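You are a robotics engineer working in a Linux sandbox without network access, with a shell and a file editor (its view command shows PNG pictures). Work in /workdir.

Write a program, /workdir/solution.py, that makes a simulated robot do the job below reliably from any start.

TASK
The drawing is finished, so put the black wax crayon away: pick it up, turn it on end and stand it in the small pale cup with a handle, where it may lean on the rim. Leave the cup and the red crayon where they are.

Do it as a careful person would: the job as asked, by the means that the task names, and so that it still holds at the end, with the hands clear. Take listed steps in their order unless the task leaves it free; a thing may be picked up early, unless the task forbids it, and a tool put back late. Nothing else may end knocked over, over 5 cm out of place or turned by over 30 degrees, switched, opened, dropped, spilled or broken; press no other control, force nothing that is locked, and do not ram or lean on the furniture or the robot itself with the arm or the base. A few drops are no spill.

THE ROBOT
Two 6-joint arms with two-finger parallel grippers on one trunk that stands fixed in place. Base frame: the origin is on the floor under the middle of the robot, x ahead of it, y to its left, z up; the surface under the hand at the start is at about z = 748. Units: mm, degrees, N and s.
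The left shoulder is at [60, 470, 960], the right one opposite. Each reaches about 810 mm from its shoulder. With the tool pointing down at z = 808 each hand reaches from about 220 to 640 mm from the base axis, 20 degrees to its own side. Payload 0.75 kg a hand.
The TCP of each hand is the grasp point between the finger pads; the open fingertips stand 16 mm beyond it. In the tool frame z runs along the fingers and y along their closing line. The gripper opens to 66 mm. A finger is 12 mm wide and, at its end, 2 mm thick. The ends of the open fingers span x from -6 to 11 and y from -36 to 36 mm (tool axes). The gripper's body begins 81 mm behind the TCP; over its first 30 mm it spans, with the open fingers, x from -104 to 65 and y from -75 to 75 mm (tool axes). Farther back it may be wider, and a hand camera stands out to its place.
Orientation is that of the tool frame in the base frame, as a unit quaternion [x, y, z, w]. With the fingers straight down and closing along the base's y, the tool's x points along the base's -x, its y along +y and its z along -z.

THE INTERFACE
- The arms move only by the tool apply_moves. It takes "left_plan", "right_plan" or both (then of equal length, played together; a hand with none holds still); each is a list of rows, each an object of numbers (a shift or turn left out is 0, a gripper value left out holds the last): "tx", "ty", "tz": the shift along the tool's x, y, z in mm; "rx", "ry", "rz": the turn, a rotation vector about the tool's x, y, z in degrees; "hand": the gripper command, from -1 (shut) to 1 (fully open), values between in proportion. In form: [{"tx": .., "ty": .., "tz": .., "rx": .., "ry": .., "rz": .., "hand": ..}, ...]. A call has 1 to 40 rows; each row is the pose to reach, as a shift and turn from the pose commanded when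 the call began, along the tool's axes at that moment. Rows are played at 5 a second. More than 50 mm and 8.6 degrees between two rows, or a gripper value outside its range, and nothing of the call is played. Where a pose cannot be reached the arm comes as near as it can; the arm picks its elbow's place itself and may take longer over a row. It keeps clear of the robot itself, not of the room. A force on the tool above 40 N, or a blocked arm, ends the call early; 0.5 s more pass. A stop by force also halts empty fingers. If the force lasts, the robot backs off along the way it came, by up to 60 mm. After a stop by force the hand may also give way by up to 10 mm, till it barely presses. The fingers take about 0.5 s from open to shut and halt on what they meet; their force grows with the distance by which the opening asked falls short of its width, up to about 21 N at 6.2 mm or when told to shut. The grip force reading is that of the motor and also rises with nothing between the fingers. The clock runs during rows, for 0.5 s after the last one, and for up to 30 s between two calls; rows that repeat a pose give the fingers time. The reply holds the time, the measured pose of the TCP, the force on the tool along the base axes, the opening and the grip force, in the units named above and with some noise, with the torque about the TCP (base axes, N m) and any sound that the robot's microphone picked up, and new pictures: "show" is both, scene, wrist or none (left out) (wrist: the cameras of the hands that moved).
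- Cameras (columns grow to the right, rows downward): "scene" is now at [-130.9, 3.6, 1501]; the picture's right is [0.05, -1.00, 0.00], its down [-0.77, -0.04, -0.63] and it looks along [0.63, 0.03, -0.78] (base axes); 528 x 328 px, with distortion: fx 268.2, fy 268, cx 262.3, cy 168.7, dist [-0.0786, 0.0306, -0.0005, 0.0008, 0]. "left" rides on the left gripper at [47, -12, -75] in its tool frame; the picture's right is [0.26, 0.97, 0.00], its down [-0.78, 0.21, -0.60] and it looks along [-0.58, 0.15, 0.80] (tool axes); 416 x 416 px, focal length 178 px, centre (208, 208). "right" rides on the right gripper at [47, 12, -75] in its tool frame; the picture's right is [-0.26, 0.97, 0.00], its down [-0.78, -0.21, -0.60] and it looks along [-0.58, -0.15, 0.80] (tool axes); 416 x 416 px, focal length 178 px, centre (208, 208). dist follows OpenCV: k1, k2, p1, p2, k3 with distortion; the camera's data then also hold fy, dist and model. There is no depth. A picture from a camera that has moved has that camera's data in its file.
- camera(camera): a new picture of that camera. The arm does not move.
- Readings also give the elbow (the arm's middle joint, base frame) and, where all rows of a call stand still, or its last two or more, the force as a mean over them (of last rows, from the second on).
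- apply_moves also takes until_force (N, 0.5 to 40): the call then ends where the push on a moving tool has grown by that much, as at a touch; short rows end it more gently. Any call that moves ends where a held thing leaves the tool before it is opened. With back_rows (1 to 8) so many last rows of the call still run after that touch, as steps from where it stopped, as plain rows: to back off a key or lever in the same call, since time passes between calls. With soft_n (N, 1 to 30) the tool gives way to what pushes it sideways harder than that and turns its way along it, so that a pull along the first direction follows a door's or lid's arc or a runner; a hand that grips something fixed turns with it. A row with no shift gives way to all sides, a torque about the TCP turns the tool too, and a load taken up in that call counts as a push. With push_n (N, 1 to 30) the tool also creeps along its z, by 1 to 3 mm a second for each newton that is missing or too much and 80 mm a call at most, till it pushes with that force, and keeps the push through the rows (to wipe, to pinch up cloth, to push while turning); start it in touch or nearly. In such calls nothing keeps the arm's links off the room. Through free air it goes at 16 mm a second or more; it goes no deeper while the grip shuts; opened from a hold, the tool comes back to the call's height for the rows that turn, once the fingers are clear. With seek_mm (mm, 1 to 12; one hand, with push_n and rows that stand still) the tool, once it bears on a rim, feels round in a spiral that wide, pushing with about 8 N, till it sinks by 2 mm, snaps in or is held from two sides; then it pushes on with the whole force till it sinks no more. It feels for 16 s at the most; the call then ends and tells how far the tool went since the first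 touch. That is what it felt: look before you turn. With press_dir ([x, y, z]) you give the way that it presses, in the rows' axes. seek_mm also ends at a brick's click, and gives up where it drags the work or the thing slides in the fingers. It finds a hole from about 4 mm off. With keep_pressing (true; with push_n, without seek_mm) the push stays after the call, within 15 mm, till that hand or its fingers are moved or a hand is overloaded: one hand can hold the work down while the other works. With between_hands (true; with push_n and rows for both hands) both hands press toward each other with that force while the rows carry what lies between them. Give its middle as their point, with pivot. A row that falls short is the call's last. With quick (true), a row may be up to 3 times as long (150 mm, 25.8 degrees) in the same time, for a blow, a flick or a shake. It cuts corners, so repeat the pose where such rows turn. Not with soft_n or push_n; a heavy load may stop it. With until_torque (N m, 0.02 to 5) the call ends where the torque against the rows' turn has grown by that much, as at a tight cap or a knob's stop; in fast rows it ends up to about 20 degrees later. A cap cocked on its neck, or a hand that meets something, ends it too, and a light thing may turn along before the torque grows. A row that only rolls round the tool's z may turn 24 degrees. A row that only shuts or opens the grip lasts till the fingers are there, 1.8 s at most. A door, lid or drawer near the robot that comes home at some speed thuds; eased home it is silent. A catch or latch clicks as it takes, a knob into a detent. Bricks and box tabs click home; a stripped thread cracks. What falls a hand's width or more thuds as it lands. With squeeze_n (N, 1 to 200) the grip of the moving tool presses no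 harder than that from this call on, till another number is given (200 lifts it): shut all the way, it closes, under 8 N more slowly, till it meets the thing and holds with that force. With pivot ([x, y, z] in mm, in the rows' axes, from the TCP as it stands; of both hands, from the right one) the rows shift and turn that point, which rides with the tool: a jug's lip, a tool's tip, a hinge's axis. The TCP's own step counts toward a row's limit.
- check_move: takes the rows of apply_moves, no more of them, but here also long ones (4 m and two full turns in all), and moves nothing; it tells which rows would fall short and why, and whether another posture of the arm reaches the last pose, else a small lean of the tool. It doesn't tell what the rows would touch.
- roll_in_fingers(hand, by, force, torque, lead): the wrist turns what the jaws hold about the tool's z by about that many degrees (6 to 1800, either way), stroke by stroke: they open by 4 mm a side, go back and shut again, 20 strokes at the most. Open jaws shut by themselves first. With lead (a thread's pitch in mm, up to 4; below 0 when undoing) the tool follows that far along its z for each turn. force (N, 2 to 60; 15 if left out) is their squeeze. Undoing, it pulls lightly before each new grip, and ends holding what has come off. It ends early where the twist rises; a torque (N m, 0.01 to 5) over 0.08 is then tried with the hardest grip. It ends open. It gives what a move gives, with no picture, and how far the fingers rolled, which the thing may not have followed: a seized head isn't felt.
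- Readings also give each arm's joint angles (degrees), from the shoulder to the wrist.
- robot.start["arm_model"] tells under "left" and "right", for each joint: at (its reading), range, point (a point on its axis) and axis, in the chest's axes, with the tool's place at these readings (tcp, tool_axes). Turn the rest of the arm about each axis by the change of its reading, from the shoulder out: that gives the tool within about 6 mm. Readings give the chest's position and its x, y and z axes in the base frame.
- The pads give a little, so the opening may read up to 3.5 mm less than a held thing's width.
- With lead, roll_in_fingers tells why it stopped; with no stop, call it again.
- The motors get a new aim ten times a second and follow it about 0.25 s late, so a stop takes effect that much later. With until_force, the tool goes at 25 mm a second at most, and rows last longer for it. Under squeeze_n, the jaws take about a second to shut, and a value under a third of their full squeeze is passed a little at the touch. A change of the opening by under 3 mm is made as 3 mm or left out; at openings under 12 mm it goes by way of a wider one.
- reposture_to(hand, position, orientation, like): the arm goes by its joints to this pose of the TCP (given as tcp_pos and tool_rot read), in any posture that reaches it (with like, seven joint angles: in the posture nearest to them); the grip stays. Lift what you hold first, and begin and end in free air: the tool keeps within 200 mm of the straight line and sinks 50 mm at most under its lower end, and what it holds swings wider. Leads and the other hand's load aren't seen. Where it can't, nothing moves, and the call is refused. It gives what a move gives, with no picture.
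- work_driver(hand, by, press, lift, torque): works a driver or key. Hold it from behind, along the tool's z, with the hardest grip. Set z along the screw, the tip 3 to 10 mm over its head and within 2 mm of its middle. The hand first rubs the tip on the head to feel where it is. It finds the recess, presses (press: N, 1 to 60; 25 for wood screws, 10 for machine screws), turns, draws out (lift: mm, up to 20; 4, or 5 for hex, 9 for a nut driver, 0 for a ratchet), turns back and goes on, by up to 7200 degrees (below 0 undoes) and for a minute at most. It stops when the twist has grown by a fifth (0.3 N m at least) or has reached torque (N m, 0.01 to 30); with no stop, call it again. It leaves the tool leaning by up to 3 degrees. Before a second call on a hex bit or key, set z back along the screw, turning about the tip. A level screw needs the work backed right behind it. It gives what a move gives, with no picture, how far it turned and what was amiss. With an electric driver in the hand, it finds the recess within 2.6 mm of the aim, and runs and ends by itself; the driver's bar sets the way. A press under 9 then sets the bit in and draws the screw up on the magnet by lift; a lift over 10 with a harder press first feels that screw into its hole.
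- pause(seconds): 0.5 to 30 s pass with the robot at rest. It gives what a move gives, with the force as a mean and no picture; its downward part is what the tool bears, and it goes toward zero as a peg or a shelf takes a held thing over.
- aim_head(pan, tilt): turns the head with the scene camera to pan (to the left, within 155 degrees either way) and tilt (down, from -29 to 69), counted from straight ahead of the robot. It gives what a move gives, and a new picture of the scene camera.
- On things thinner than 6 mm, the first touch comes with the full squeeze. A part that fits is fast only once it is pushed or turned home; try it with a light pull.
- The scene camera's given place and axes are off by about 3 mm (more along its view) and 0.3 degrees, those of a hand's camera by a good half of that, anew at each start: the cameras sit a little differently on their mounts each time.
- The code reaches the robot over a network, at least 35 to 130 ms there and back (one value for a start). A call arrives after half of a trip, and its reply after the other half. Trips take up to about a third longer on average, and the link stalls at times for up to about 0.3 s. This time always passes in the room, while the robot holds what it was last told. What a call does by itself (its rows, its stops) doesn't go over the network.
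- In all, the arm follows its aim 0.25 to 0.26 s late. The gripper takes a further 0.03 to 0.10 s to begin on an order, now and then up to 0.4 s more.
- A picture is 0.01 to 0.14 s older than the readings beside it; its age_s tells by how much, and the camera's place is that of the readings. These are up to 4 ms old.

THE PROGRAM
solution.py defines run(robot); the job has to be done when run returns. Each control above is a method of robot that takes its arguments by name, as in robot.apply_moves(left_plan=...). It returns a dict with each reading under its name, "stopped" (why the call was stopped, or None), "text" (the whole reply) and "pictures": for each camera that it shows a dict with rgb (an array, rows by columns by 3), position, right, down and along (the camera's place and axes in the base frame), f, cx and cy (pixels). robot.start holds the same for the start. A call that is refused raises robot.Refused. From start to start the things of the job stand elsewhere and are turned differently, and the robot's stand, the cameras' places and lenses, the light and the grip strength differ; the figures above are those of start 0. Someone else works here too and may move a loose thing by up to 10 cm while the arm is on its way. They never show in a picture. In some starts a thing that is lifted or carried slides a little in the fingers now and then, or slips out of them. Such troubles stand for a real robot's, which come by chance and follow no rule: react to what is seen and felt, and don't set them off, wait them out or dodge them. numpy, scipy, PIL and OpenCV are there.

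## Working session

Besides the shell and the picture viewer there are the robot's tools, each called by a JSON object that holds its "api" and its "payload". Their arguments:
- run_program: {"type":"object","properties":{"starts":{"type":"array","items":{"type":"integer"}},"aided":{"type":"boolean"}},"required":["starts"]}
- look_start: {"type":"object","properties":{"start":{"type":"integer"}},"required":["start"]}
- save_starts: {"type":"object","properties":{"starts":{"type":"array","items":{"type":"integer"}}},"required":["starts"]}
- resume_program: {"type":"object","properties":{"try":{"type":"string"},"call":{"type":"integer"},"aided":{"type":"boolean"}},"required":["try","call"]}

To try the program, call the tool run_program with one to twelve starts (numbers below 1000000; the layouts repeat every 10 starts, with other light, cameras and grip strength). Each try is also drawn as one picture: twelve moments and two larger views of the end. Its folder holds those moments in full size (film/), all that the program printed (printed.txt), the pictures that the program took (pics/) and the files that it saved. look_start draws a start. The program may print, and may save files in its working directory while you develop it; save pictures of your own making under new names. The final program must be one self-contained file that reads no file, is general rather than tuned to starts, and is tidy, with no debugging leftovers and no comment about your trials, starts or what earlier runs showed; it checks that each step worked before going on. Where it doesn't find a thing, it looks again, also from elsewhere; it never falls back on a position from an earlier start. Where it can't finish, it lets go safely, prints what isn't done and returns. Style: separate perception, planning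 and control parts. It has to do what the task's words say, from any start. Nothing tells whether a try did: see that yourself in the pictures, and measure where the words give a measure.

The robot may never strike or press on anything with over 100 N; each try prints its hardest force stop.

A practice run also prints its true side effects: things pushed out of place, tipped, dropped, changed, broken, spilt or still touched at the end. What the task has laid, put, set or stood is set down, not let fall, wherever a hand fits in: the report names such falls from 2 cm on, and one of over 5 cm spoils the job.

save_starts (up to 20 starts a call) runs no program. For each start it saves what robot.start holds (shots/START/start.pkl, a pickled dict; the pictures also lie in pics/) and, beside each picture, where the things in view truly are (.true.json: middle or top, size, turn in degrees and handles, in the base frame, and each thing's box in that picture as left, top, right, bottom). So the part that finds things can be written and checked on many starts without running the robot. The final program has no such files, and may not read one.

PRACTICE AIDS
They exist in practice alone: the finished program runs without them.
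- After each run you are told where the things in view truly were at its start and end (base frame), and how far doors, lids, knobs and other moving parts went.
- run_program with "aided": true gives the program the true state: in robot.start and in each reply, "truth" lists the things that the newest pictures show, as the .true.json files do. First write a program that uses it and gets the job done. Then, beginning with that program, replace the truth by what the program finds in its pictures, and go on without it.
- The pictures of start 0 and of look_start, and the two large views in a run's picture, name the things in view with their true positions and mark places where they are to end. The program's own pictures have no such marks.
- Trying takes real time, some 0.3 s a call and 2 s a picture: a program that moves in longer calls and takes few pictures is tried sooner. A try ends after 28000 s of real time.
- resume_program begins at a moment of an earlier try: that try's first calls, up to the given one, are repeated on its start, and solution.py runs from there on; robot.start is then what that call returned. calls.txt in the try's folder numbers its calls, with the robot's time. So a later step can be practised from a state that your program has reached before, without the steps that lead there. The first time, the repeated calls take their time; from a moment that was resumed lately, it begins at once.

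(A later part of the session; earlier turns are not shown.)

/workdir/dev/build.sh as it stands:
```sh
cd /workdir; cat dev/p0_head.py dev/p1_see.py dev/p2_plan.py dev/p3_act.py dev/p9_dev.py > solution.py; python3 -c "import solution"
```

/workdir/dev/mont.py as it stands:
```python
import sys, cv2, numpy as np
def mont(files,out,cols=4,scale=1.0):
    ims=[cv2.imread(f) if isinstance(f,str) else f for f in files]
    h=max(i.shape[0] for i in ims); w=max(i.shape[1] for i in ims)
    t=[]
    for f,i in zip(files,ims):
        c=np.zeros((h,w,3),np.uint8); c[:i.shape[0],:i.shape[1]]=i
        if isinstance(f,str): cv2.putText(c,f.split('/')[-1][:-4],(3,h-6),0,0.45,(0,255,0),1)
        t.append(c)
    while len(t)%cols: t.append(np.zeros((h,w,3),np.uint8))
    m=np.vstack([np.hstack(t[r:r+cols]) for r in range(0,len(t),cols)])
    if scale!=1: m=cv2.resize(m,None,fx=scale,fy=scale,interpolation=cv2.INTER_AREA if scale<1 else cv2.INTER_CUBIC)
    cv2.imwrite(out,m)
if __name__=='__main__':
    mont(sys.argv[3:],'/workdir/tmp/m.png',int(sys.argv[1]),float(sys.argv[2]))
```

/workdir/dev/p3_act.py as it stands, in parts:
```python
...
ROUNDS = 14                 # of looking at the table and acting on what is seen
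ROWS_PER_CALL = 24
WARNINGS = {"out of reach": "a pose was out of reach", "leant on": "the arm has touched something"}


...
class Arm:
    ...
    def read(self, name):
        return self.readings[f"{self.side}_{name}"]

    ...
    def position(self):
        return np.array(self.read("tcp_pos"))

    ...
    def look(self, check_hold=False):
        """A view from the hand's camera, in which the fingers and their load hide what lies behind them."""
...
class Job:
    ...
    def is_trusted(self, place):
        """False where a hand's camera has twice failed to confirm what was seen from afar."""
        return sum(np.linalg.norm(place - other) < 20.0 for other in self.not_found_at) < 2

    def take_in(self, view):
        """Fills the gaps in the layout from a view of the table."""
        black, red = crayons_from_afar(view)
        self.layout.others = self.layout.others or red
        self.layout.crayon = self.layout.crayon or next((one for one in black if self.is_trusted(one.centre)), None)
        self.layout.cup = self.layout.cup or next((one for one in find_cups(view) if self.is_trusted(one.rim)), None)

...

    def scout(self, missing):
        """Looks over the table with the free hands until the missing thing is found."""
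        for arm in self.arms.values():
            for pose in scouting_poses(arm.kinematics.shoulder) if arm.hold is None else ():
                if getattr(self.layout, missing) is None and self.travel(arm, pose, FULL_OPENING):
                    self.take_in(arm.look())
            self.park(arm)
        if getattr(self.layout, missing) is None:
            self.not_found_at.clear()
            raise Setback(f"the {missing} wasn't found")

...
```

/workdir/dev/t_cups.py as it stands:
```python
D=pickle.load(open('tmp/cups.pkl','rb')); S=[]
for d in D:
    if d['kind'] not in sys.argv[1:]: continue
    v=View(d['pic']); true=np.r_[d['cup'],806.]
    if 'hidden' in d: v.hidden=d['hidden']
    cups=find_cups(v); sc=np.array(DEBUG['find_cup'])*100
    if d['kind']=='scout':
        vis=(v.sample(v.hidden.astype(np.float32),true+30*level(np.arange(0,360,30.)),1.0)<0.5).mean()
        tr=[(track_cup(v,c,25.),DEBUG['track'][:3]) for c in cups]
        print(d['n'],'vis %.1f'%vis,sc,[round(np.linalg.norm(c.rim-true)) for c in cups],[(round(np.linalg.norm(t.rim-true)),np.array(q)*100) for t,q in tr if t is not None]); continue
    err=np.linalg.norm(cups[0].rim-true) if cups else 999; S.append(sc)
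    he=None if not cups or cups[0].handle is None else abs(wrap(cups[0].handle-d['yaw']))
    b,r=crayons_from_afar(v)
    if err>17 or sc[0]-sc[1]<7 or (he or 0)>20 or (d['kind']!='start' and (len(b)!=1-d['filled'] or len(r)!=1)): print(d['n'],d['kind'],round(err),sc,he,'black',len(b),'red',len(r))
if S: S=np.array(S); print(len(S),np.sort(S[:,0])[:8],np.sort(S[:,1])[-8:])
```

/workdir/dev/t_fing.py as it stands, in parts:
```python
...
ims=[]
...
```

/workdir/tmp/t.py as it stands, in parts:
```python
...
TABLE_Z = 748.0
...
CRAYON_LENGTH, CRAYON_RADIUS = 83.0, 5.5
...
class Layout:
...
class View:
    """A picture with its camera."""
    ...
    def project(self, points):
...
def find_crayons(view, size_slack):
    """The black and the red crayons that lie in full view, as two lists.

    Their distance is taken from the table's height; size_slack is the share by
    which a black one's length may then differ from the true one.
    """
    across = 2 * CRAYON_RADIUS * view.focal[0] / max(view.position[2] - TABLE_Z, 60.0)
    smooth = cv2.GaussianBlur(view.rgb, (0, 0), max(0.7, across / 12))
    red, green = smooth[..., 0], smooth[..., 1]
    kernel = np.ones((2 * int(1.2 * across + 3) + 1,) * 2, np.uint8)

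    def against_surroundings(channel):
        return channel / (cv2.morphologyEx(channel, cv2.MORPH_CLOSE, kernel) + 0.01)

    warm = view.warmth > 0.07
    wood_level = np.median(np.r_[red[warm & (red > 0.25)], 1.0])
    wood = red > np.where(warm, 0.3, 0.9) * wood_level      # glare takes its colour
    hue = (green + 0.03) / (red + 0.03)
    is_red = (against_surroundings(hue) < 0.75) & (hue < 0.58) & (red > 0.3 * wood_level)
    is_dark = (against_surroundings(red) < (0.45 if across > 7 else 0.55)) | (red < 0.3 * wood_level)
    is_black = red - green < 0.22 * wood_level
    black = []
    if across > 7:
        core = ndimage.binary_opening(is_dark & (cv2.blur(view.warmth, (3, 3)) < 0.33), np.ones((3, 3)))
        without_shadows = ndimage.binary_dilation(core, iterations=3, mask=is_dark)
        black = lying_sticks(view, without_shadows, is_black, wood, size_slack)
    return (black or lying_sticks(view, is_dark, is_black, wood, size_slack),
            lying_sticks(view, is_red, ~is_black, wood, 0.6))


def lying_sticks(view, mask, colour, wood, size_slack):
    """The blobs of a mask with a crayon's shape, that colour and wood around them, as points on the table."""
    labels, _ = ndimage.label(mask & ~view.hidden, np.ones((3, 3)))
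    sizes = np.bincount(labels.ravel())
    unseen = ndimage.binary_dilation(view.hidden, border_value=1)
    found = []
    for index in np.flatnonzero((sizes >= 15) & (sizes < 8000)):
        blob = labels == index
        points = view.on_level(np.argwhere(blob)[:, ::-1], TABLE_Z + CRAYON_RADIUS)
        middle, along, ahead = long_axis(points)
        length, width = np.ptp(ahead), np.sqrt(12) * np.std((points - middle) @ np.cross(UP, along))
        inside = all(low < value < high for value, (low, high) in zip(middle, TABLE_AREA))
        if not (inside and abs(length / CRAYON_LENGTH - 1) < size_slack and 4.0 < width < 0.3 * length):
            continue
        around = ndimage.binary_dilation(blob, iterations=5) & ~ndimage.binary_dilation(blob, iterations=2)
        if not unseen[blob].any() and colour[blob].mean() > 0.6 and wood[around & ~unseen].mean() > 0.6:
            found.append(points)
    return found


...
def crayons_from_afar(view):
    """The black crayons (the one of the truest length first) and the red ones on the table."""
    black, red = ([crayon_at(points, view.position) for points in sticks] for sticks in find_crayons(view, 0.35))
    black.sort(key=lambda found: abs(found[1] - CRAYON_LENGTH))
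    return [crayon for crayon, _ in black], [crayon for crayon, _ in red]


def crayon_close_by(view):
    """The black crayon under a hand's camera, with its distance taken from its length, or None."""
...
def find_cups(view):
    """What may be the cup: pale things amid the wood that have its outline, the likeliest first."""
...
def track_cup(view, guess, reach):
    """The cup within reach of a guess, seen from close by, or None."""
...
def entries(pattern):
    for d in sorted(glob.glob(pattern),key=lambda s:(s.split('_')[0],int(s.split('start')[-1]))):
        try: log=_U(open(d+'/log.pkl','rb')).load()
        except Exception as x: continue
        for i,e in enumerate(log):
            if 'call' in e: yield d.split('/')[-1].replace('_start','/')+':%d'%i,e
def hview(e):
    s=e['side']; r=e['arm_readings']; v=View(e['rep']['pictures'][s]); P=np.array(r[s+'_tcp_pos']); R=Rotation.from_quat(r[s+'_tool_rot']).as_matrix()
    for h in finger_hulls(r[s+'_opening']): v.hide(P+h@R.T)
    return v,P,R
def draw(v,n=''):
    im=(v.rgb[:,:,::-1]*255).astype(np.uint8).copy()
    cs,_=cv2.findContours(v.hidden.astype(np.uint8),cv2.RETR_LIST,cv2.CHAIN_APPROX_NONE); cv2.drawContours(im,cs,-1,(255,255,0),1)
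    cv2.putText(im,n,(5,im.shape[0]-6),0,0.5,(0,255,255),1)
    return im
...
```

```bash
cd /workdir; cat > tmp/x.py <<'E'
D=pickle.load(open('tmp/cups.pkl','rb')); ims=[]
for d in D:
    if d['n'] in ('013/59:5','019/82:3'):
        v=View(d['pic']); im=draw(v,d['n']); b,r=crayons_from_afar(v); print(d['n'],[(c.centre,c.heading) for c in b])
        for c in b: cv2.circle(im,tuple(v.project(c.centre).astype(int)),14,(0,255,0),1)
        ims.append(cv2.resize(im,None,fx=1.5,fy=1.5,interpolation=cv2.INTER_CUBIC))
        if '82' in d['n']:
            u=v.project(np.array([457,59,753.])).astype(int); crop=np.asarray(d['pic']['rgb'])[u[1]-8:u[1]+9,u[0]-16:u[0]+17]
            print(crop[3:14,2:31:2,0]); print(crop[3:14,2:31:2,0].astype(int)-crop[3:14,2:31:2,1]); ims.append(cv2.resize(crop[:,:,::-1],None,fx=20,fy=20,interpolation=cv2.INTER_NEAREST))
mont(ims,'tmp/m.png',2,1)
E
(cat dev/p0_head.py dev/p1_see.py dev/p2_plan.py dev/t_log.py; cat tmp/x.py) > tmp/t.py; python3 tmp/t.py
```

```text
013/59:5 [(array([299. , -17.7, 753.5]), -104.92270015906841), (array([318.4,  77.3, 753.5]), 148.04358836137166)]
019/82:3 []
[[175 166 163 167 163 172 164 175 178 180 180 182 186 186 180]
 [168 164 160 163 166 171 166 176 180 181 178 182 187 184 170]
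 [163 162 166 163 163 168 169 179 177 179 182 183 186 181 170]
 [166 165 166 162 160 168 175 175 171 179 187 182 178 175 176]
 [170 165 153  88  81 145 171 151 177 183 182 181 175 172 181]
 [170 167 121  43  27  49  66  83 138 164 170 174 169 177 177]
 [174 165 155  95  56  31  30  30  50  71 102 130 172 173 184]
 [171 165 165 142 120  85  75  55  40  31  38  59 167 170 183]
 [168 171 170 147 130 141 133 117  99  77  54  61 163 178 178]
 [171 176 171 139 132 148 141 143 134 132 123 124 169 177 176]
 [174 180 164 140 148 155 145 148 145 145 147 157 169 177 178]]
[[65 65 66 67 66 67 67 66 68 69 69 68 68 68 69]
 [64 65 66 67 68 68 68 67 68 70 70 67 67 69 67]
 [65 65 66 66 66 66 67 71 68 69 70 67 68 67 67]
 [63 64 61 55 55 61 65 68 68 69 71 67 69 67 67]
 [64 64 56 41 41 48 52 56 62 65 66 68 69 66 68]
 [65 63 54 35 27 33 37 40 48 54 56 62 67 67 67]
 [64 63 56 42 32 29 28 29 34 36 40 52 65 68 67]
 [61 63 58 52 46 39 35 34 32 28 32 43 63 66 68]
 [61 63 60 57 55 54 48 46 42 35 36 45 61 68 67]
 [63 63 60 60 60 59 58 55 53 49 47 51 63 67 69]
 [63 64 62 61 61 63 61 63 61 58 56 59 65 68 68]]
```

View /workdir/tmp/m.png

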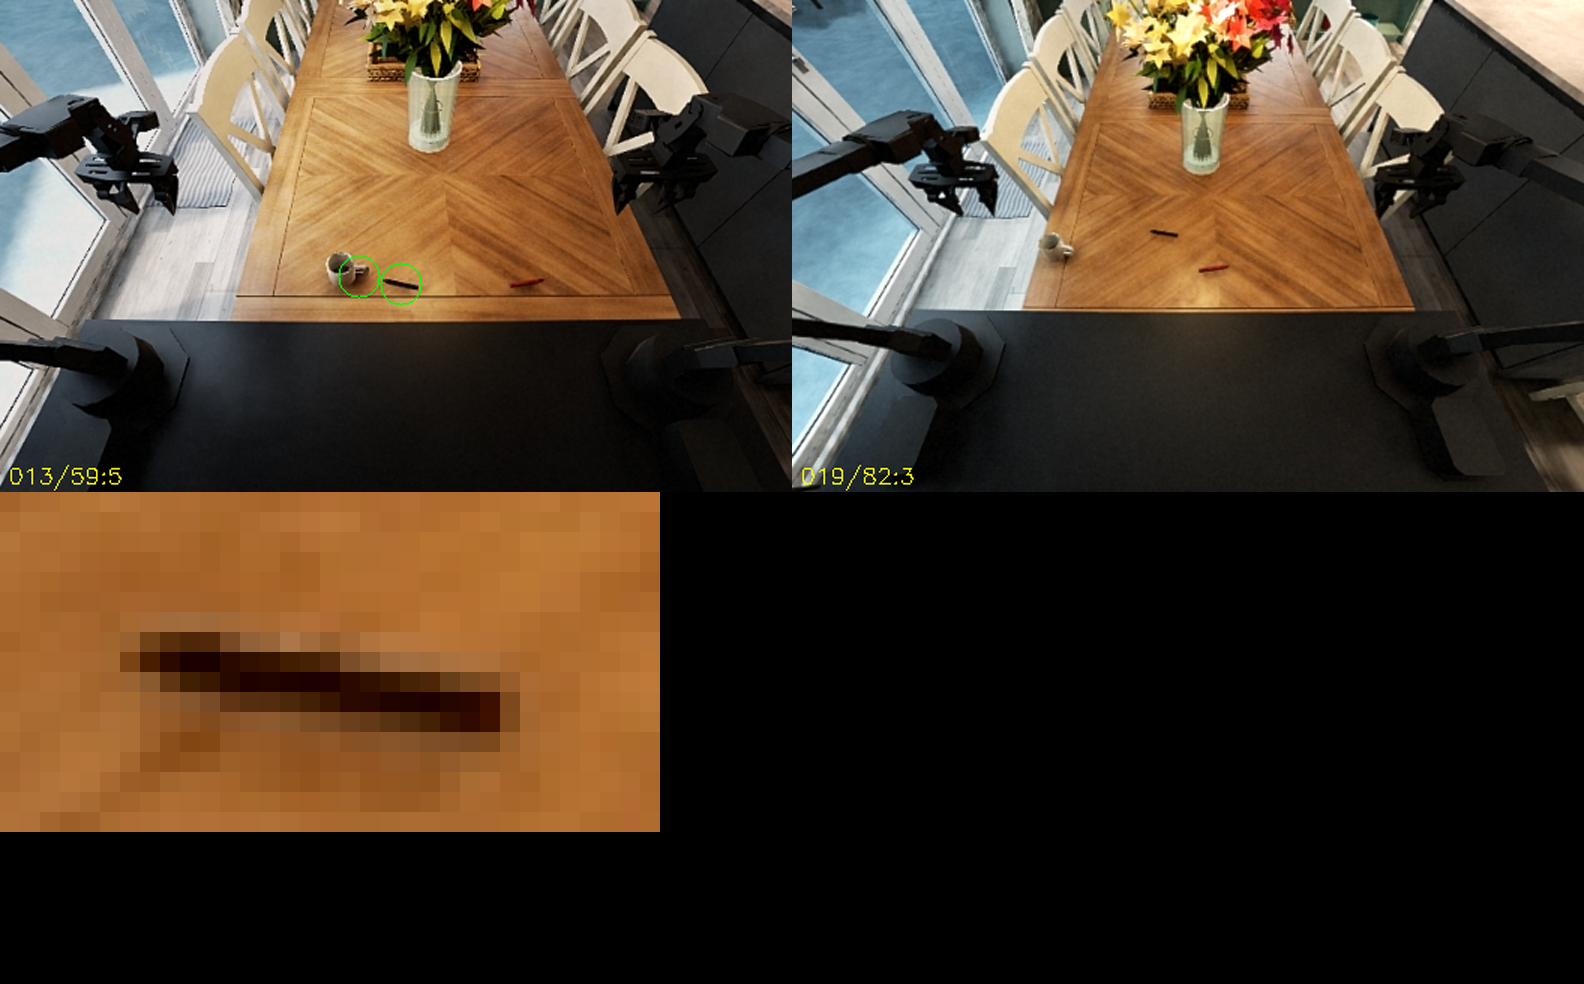

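```bash
cd /workdir; cat > tmp/x.py <<'E'
import json
D=pickle.load(open('tmp/cups.pkl','rb')); rows=[]
for d in D:
    if d['kind']=='scout': continue
    st=int(d['n'][1:]) if d['kind']=='start' else int(d['n'].split('/')[1].split(':')[0])
    T=[t for t in json.load(open(f'shots/{st%10}/pics/000_scene.true.json'))['things'] if t['name']=='wax crayon']
    v=View(d['pic']); smooth=cv2.GaussianBlur(v.rgb,(0,0),0.7); red,green=smooth[...,0],smooth[...,1]
    across = 2 * CRAYON_RADIUS * v.focal[0] / max(v.position[2] - TABLE_Z, 60.0); kernel = np.ones((2 * int(1.2 * across + 3) + 1,) * 2, np.uint8)
    rel=red/(cv2.morphologyEx(red,cv2.MORPH_CLOSE,kernel)+0.01); warm=v.warmth>0.07; wl=np.median(red[warm&(red>0.25)]); wr=np.median((red-green)[warm&(red>0.25)])
    wood = red > np.where(warm, 0.3, 0.9) * wl
    hue = (green + 0.03) / (red + 0.03); is_red = (hue/(cv2.morphologyEx(hue,cv2.MORPH_CLOSE,kernel)+0.01) < 0.75) & (hue < 0.58) & (red > 0.3 * wl)
    for name,mask,sl in (('dark',(rel<0.55)|(red<0.3*wl),0.35),('redm',is_red,0.6)):
      for pts in lying_sticks(v,mask,np.ones_like(mask),wood,sl):
        m=pts.mean(0); px=np.round(v.project(pts)).astype(int); ix=(px[:,1],px[:,0])
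        reds=[t for t in T if t['yaw']==-170]; kind='black' if np.linalg.norm(m-T[0]['centre'])<20 else 'red' if reds and np.linalg.norm(m-reds[0]['centre'])<25 or (st%10==2 and np.linalg.norm(m-[340,-78,753])<25) else 'other'
        if d['kind']=='start' and kind=='other': continue
        rows.append((name,kind,d['n'],np.quantile(rel[ix],0.3),np.quantile(red[ix],0.3)/wl,np.quantile((red-green)[ix],0.6)/wl,np.quantile((red-green)[ix],0.6)/wr,np.quantile((red-green)[ix],0.4)/wr,np.quantile((red-green)[ix],0.4)/wl))
np.set_printoptions(precision=2)
for name in ('dark','redm'):
  for kind in ('black','red','other'):
    A=np.array([r[3:] for r in rows if r[:2]==(name,kind)])
    print(name,kind,len(A),[r[2] for r in rows if r[:2]==(name,kind)][:8] if len(A)<30 else '')
    if len(A): print(np.quantile(A,[0,.02,.5,.98,1],axis=0).T if len(A)>6 else A)
E
(cat dev/p0_head.py dev/p1_see.py dev/p2_plan.py dev/t_log.py; cat tmp/x.py) > tmp/t.py; python3 tmp/t.py
```

```text
dark black 167 
[[0.17 0.2  0.28 0.39 0.41]
 [0.19 0.22 0.3  0.44 0.48]
 [0.07 0.1  0.16 0.22 0.23]
 [0.43 0.45 0.66 1.31 1.55]
 [0.34 0.37 0.58 1.21 1.44]
 [0.07 0.09 0.13 0.2  0.21]]
dark red 97 
[[0.42 0.43 0.47 0.52 0.52]
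 [0.38 0.39 0.48 0.6  0.62]
 [0.26 0.28 0.35 0.43 0.44]
 [1.01 1.06 1.37 2.24 2.72]
 [0.87 0.95 1.28 2.09 2.65]
 [0.22 0.25 0.32 0.41 0.41]]
dark other 1 ['013/59:5']
[[0.4  0.31 0.17 0.61 0.57 0.16]]
redm black 0 []
redm red 222 
[[0.43 0.46 0.54 0.62 0.68]
 [0.41 0.43 0.56 0.7  0.75]
 [0.34 0.35 0.42 0.5  0.52]
 [1.18 1.31 1.8  3.04 3.85]
 [1.1  1.19 1.65 2.88 3.66]
 [0.31 0.32 0.38 0.45 0.48]]
redm other 0 []
```

```bash
cd /workdir; python3 - <<'E'
s=open('dev/p1_see.py').read()
s=s.replace("    is_black = red - green < 0.22 * wood_level\n","    is_black = (red - green < 0.28 * wood_level) & ~is_red\n")
s=s.replace("lying_sticks(view, is_red, ~is_black, wood, 0.6))","lying_sticks(view, is_red, red - green > 0.22 * wood_level, wood, 0.6))")
open('dev/p1_see.py','w').write(s)
s=open('tmp/x.py').read()
s=s.replace("np.quantile(rel[ix],0.3),np.quantile(red[ix],0.3)/wl,","np.mean(((red-green<0.28*wl)&~is_red)[ix]),np.mean((red-green<0.22*wl)[ix]),np.mean(is_red[ix])))#")
open('tmp/x.py','w').write(s)
E
(cat dev/p0_head.py dev/p1_see.py dev/p2_plan.py dev/t_log.py; cat tmp/x.py) > tmp/t.py; python3 tmp/t.py; cat dev/t_miss.py dev/t_scout.py
```

```text
dark black 167 
[[0.63 0.74 0.99 1.   1.  ]
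 [0.45 0.6  0.99 1.   1.  ]
 [0.   0.   0.01 0.26 0.37]]
dark red 97 
[[0.   0.   0.04 0.36 0.38]
 [0.   0.   0.   0.17 0.36]
 [0.62 0.64 0.96 1.   1.  ]]
dark other 1 ['013/59:5']
[[0.82 1.   0.18]]
redm black 0 []
redm red 222 
[[0.   0.   0.   0.   0.  ]
 [0.   0.   0.   0.   0.03]
 [1.   1.   1.   1.   1.  ]]
redm other 0 []
ims=[]; seen={}; tot=0; bad=[]
for n,e in entries(sys.argv[1]):
    if e['call']=='camera' and 'come_down' in e['tag']:
        v,P,R=hview(e); c=crayon_close_by(v); t=black(e); tot+=1
        if t is None: continue
        off=(np.array(t['centre'])-P)@tool_axes(e['aim'][3],0.)
        if abs(off[1])>22 or not 5<off[0]<70: continue
        if c is None or np.linalg.norm(c.centre-t['centre'])>25:
            bad.append(n); k=n.split(':')[0]; seen[k]=seen.get(k,0)+1
            if seen[k]<=2: ims.append(draw(v,n))
print(tot,len(bad),bad)
if ims: mont(ims[:12],'tmp/m.png',4)
ims=[]; k=0
for n,e in entries(sys.argv[1]):
    if e['call']=='camera' and 'scout' in e['tag'] and int(n.split(':')[1])<58:
        v,P,R=hview(e); t=black(e); tc=truecup(e)
        b,r=crayons_from_afar(v); cups=find_cups(v)
        im=draw(v,n)
        for c,col in [(x,(0,255,0)) for x in b]+[(x,(255,0,255)) for x in r]:
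            p=v.project(np.array(c.ends)).astype(int); cv2.line(im,tuple(p[0]),tuple(p[1]),col,1)
        for c in cups: cv2.circle(im,tuple(v.project(c.rim).astype(int)),4,(0,0,255),-1)
        print(n,'black',t and t['centre'],[c.centre for c in b],'red',[c.centre for c in r],'cup',tc and tc['top'],[c.rim for c in cups],DEBUG.get('find_cup'))
        ims.append(im)
mont(ims[:16],'tmp/m.png',4,0.9)
```

```bash
cd /workdir; python3 - <<'E'
s=open('dev/p1_see.py').read()
s=s.replace("colour[blob].mean() > 0.6","colour[blob].mean() > 0.5")
open('dev/p1_see.py','w').write(s)
s=open('dev/p3_act.py').read()
a=s.index("    def take_in(self, view):"); b=s.index("    def scout(self")
s=s[:a]+'''    def take_in(self, view, from_hand=False):
        """Fills the gaps in the layout from a view of the table."""
        black, red = crayons_from_afar(view)
        self.layout.others = self.layout.others or red
        self.layout.crayon = self.layout.crayon or next((one for one in black if self.is_trusted(one.centre)), None)
        if self.layout.cup is None:
            cups = (cup for cup in find_cups(view) if self.is_trusted(cup.rim))
            self.layout.cup = next((cup for cup in cups if not from_hand or track_cup(view, cup, 25.0)), None)

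    def survey(self):
        """Finds the things anew with the head's camera, turning it while one of them is missing."""
        earlier, self.layout = self.layout, Layout(None, None, [])
        for pan, tilt in HEAD_AIMS:
            self.take_in(View(self.robot.aim_head(pan=pan, tilt=tilt)["pictures"]["scene"]))
            if self.layout.cup and (self.layout.crayon or self.holder or self.crayon_seen_in_cup):
                break
        self.layout.others = self.layout.others or earlier.others

'''+s[b:]
s=s.replace("self.take_in(arm.look())","self.take_in(arm.look(), from_hand=True)")
s=s.replace("ROWS_PER_CALL = 24\n","ROWS_PER_CALL = 24\nHEAD_AIMS = ((0.0, 55.0), (18.0, 42.0), (-18.0, 42.0))      # pan and tilt\n")
open('dev/p3_act.py','w').write(s)
E
cat dev/p0_head.py dev/p1_see.py dev/p2_plan.py dev/t_log.py dev/t_miss.py > tmp/t.py;  cat dev/p0_head.py dev/p1_see.py dev/p2_plan.py dev/t_log.py dev/t_cups.py > tmp/t2.py; export OMP_NUM_THREADS=1; (python3 tmp/t2.py aim side > tmp/a.txt 2>&1 & python3 tmp/t.py 'runs/01*' > tmp/b.txt 2>&1; wait); cat tmp/a.txt tmp/b.txt
```

```text
010/17:5 aim 8 [29.5 26. ] 7.0 black 1 red 1
013/59:5 aim 4 [49.3 19.3] None black 2 red 1
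019/732:6 side 4 [31.9 26.8] 3.0 black 1 red 1
019/772:7 side 4 [29.9 27.6] 3.0 black 1 red 1
142 [29.5 29.9 31.9 33.  35.5 36.1 36.5 37.4] [31.5 31.8 31.8 31.9 32.2 32.4 34.8 35. ]
289 23 ['010/13:17', '010/13:23', '010/13:63', '010/13:69', '010/13:109', '010/13:115', '010/13:155', '010/13:161', '010/15:17', '010/15:23', '010/15:63', '010/15:69', '010/15:109', '010/17:17', '010/19:18', '010/26:8', '010/26:14', '010/26:54', '010/26:60', '010/26:100', '010/26:106', '010/26:146', '010/26:152']
```

View /workdir/tmp/m.png

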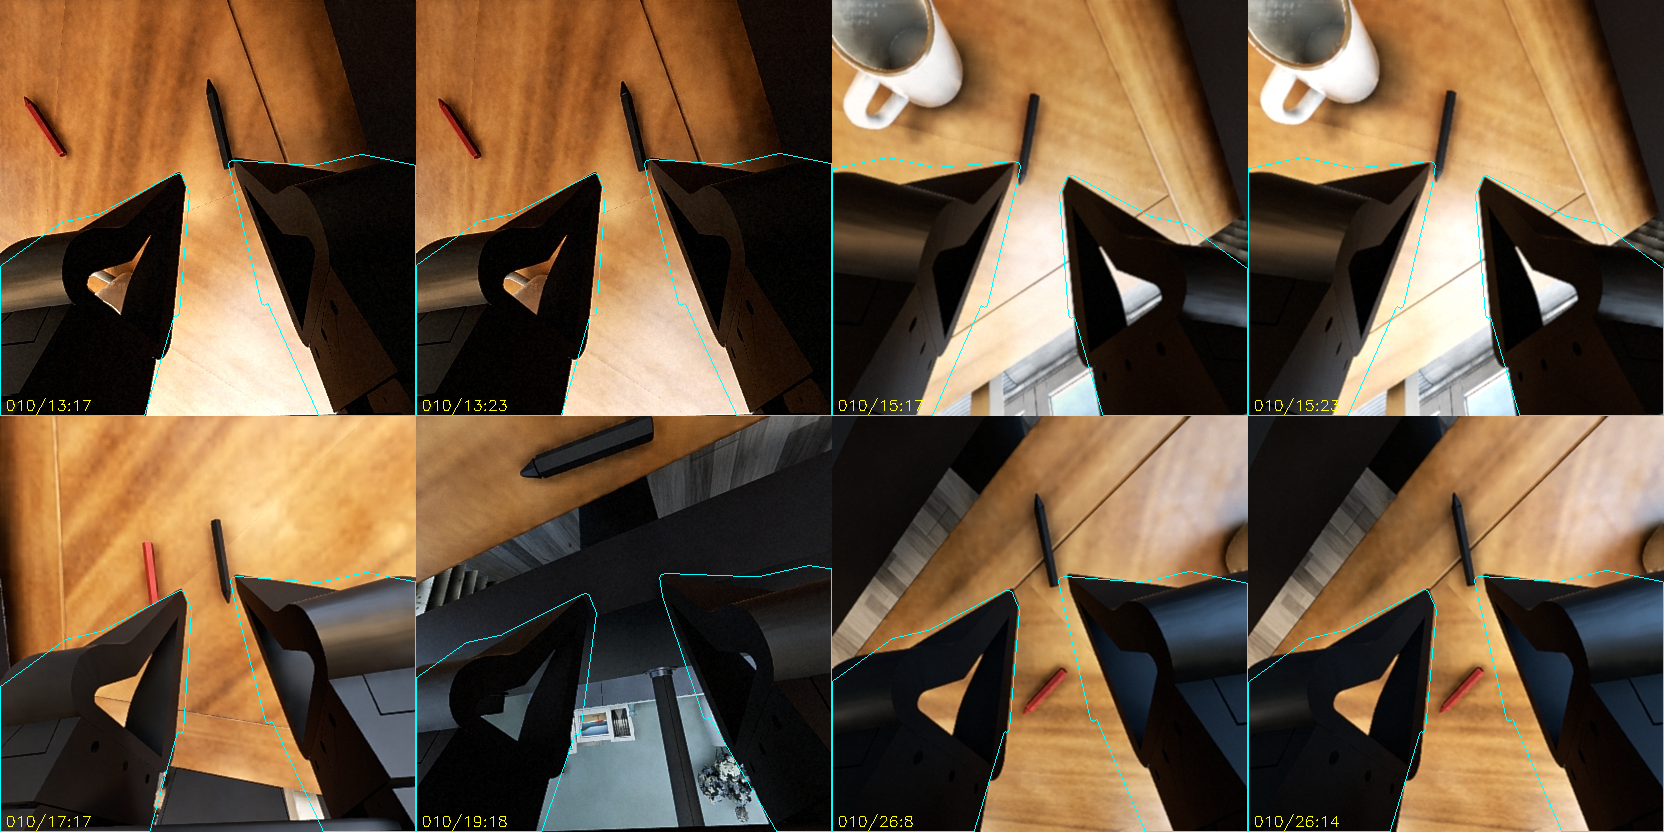

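```bash
cd /workdir; cat > tmp/x.py <<'E'
ims=[]
_ls=lying_sticks
def lying_sticks(view,mask,colour,wood,sl):
    r=_ls(view,mask,colour,wood,sl)
    if sl!=0.6:
        im=draw(view,str(len(r))); im[mask&~view.hidden]=(0,255,0); ims.append(cv2.resize(im[0:200,130:330],None,fx=2,fy=2,interpolation=cv2.INTER_NEAREST))
    return r
for n,e in entries('runs/010_start[12][69]'):
    if n in('010/26:8','010/26:14','010/19:18'):
        v,P,R=hview(e); print(n,crayon_close_by(v),black(e)['centre'],P,e['aim'])
mont(ims,'tmp/m.png',4)
E
(cat dev/p0_head.py dev/p1_see.py dev/p2_plan.py dev/t_log.py; cat tmp/x.py) > tmp/t.py; python3 tmp/t.py
```

```text
010/19:18 None [225.0, -38.0, 754.0] [201.9 -42.9 853.7] [199.8 -42.9 848.6 351.9 -35. ]
010/26:8 None [269.0, -49.0, 753.0] [304.6 -74.8 853.4] [304.5 -73.4 850.1 148.8  22. ]
010/26:14 None [269.0, -49.0, 753.0] [304.6 -76.  854.4] [304.5 -73.5 850.1 148.8  22. ]
```

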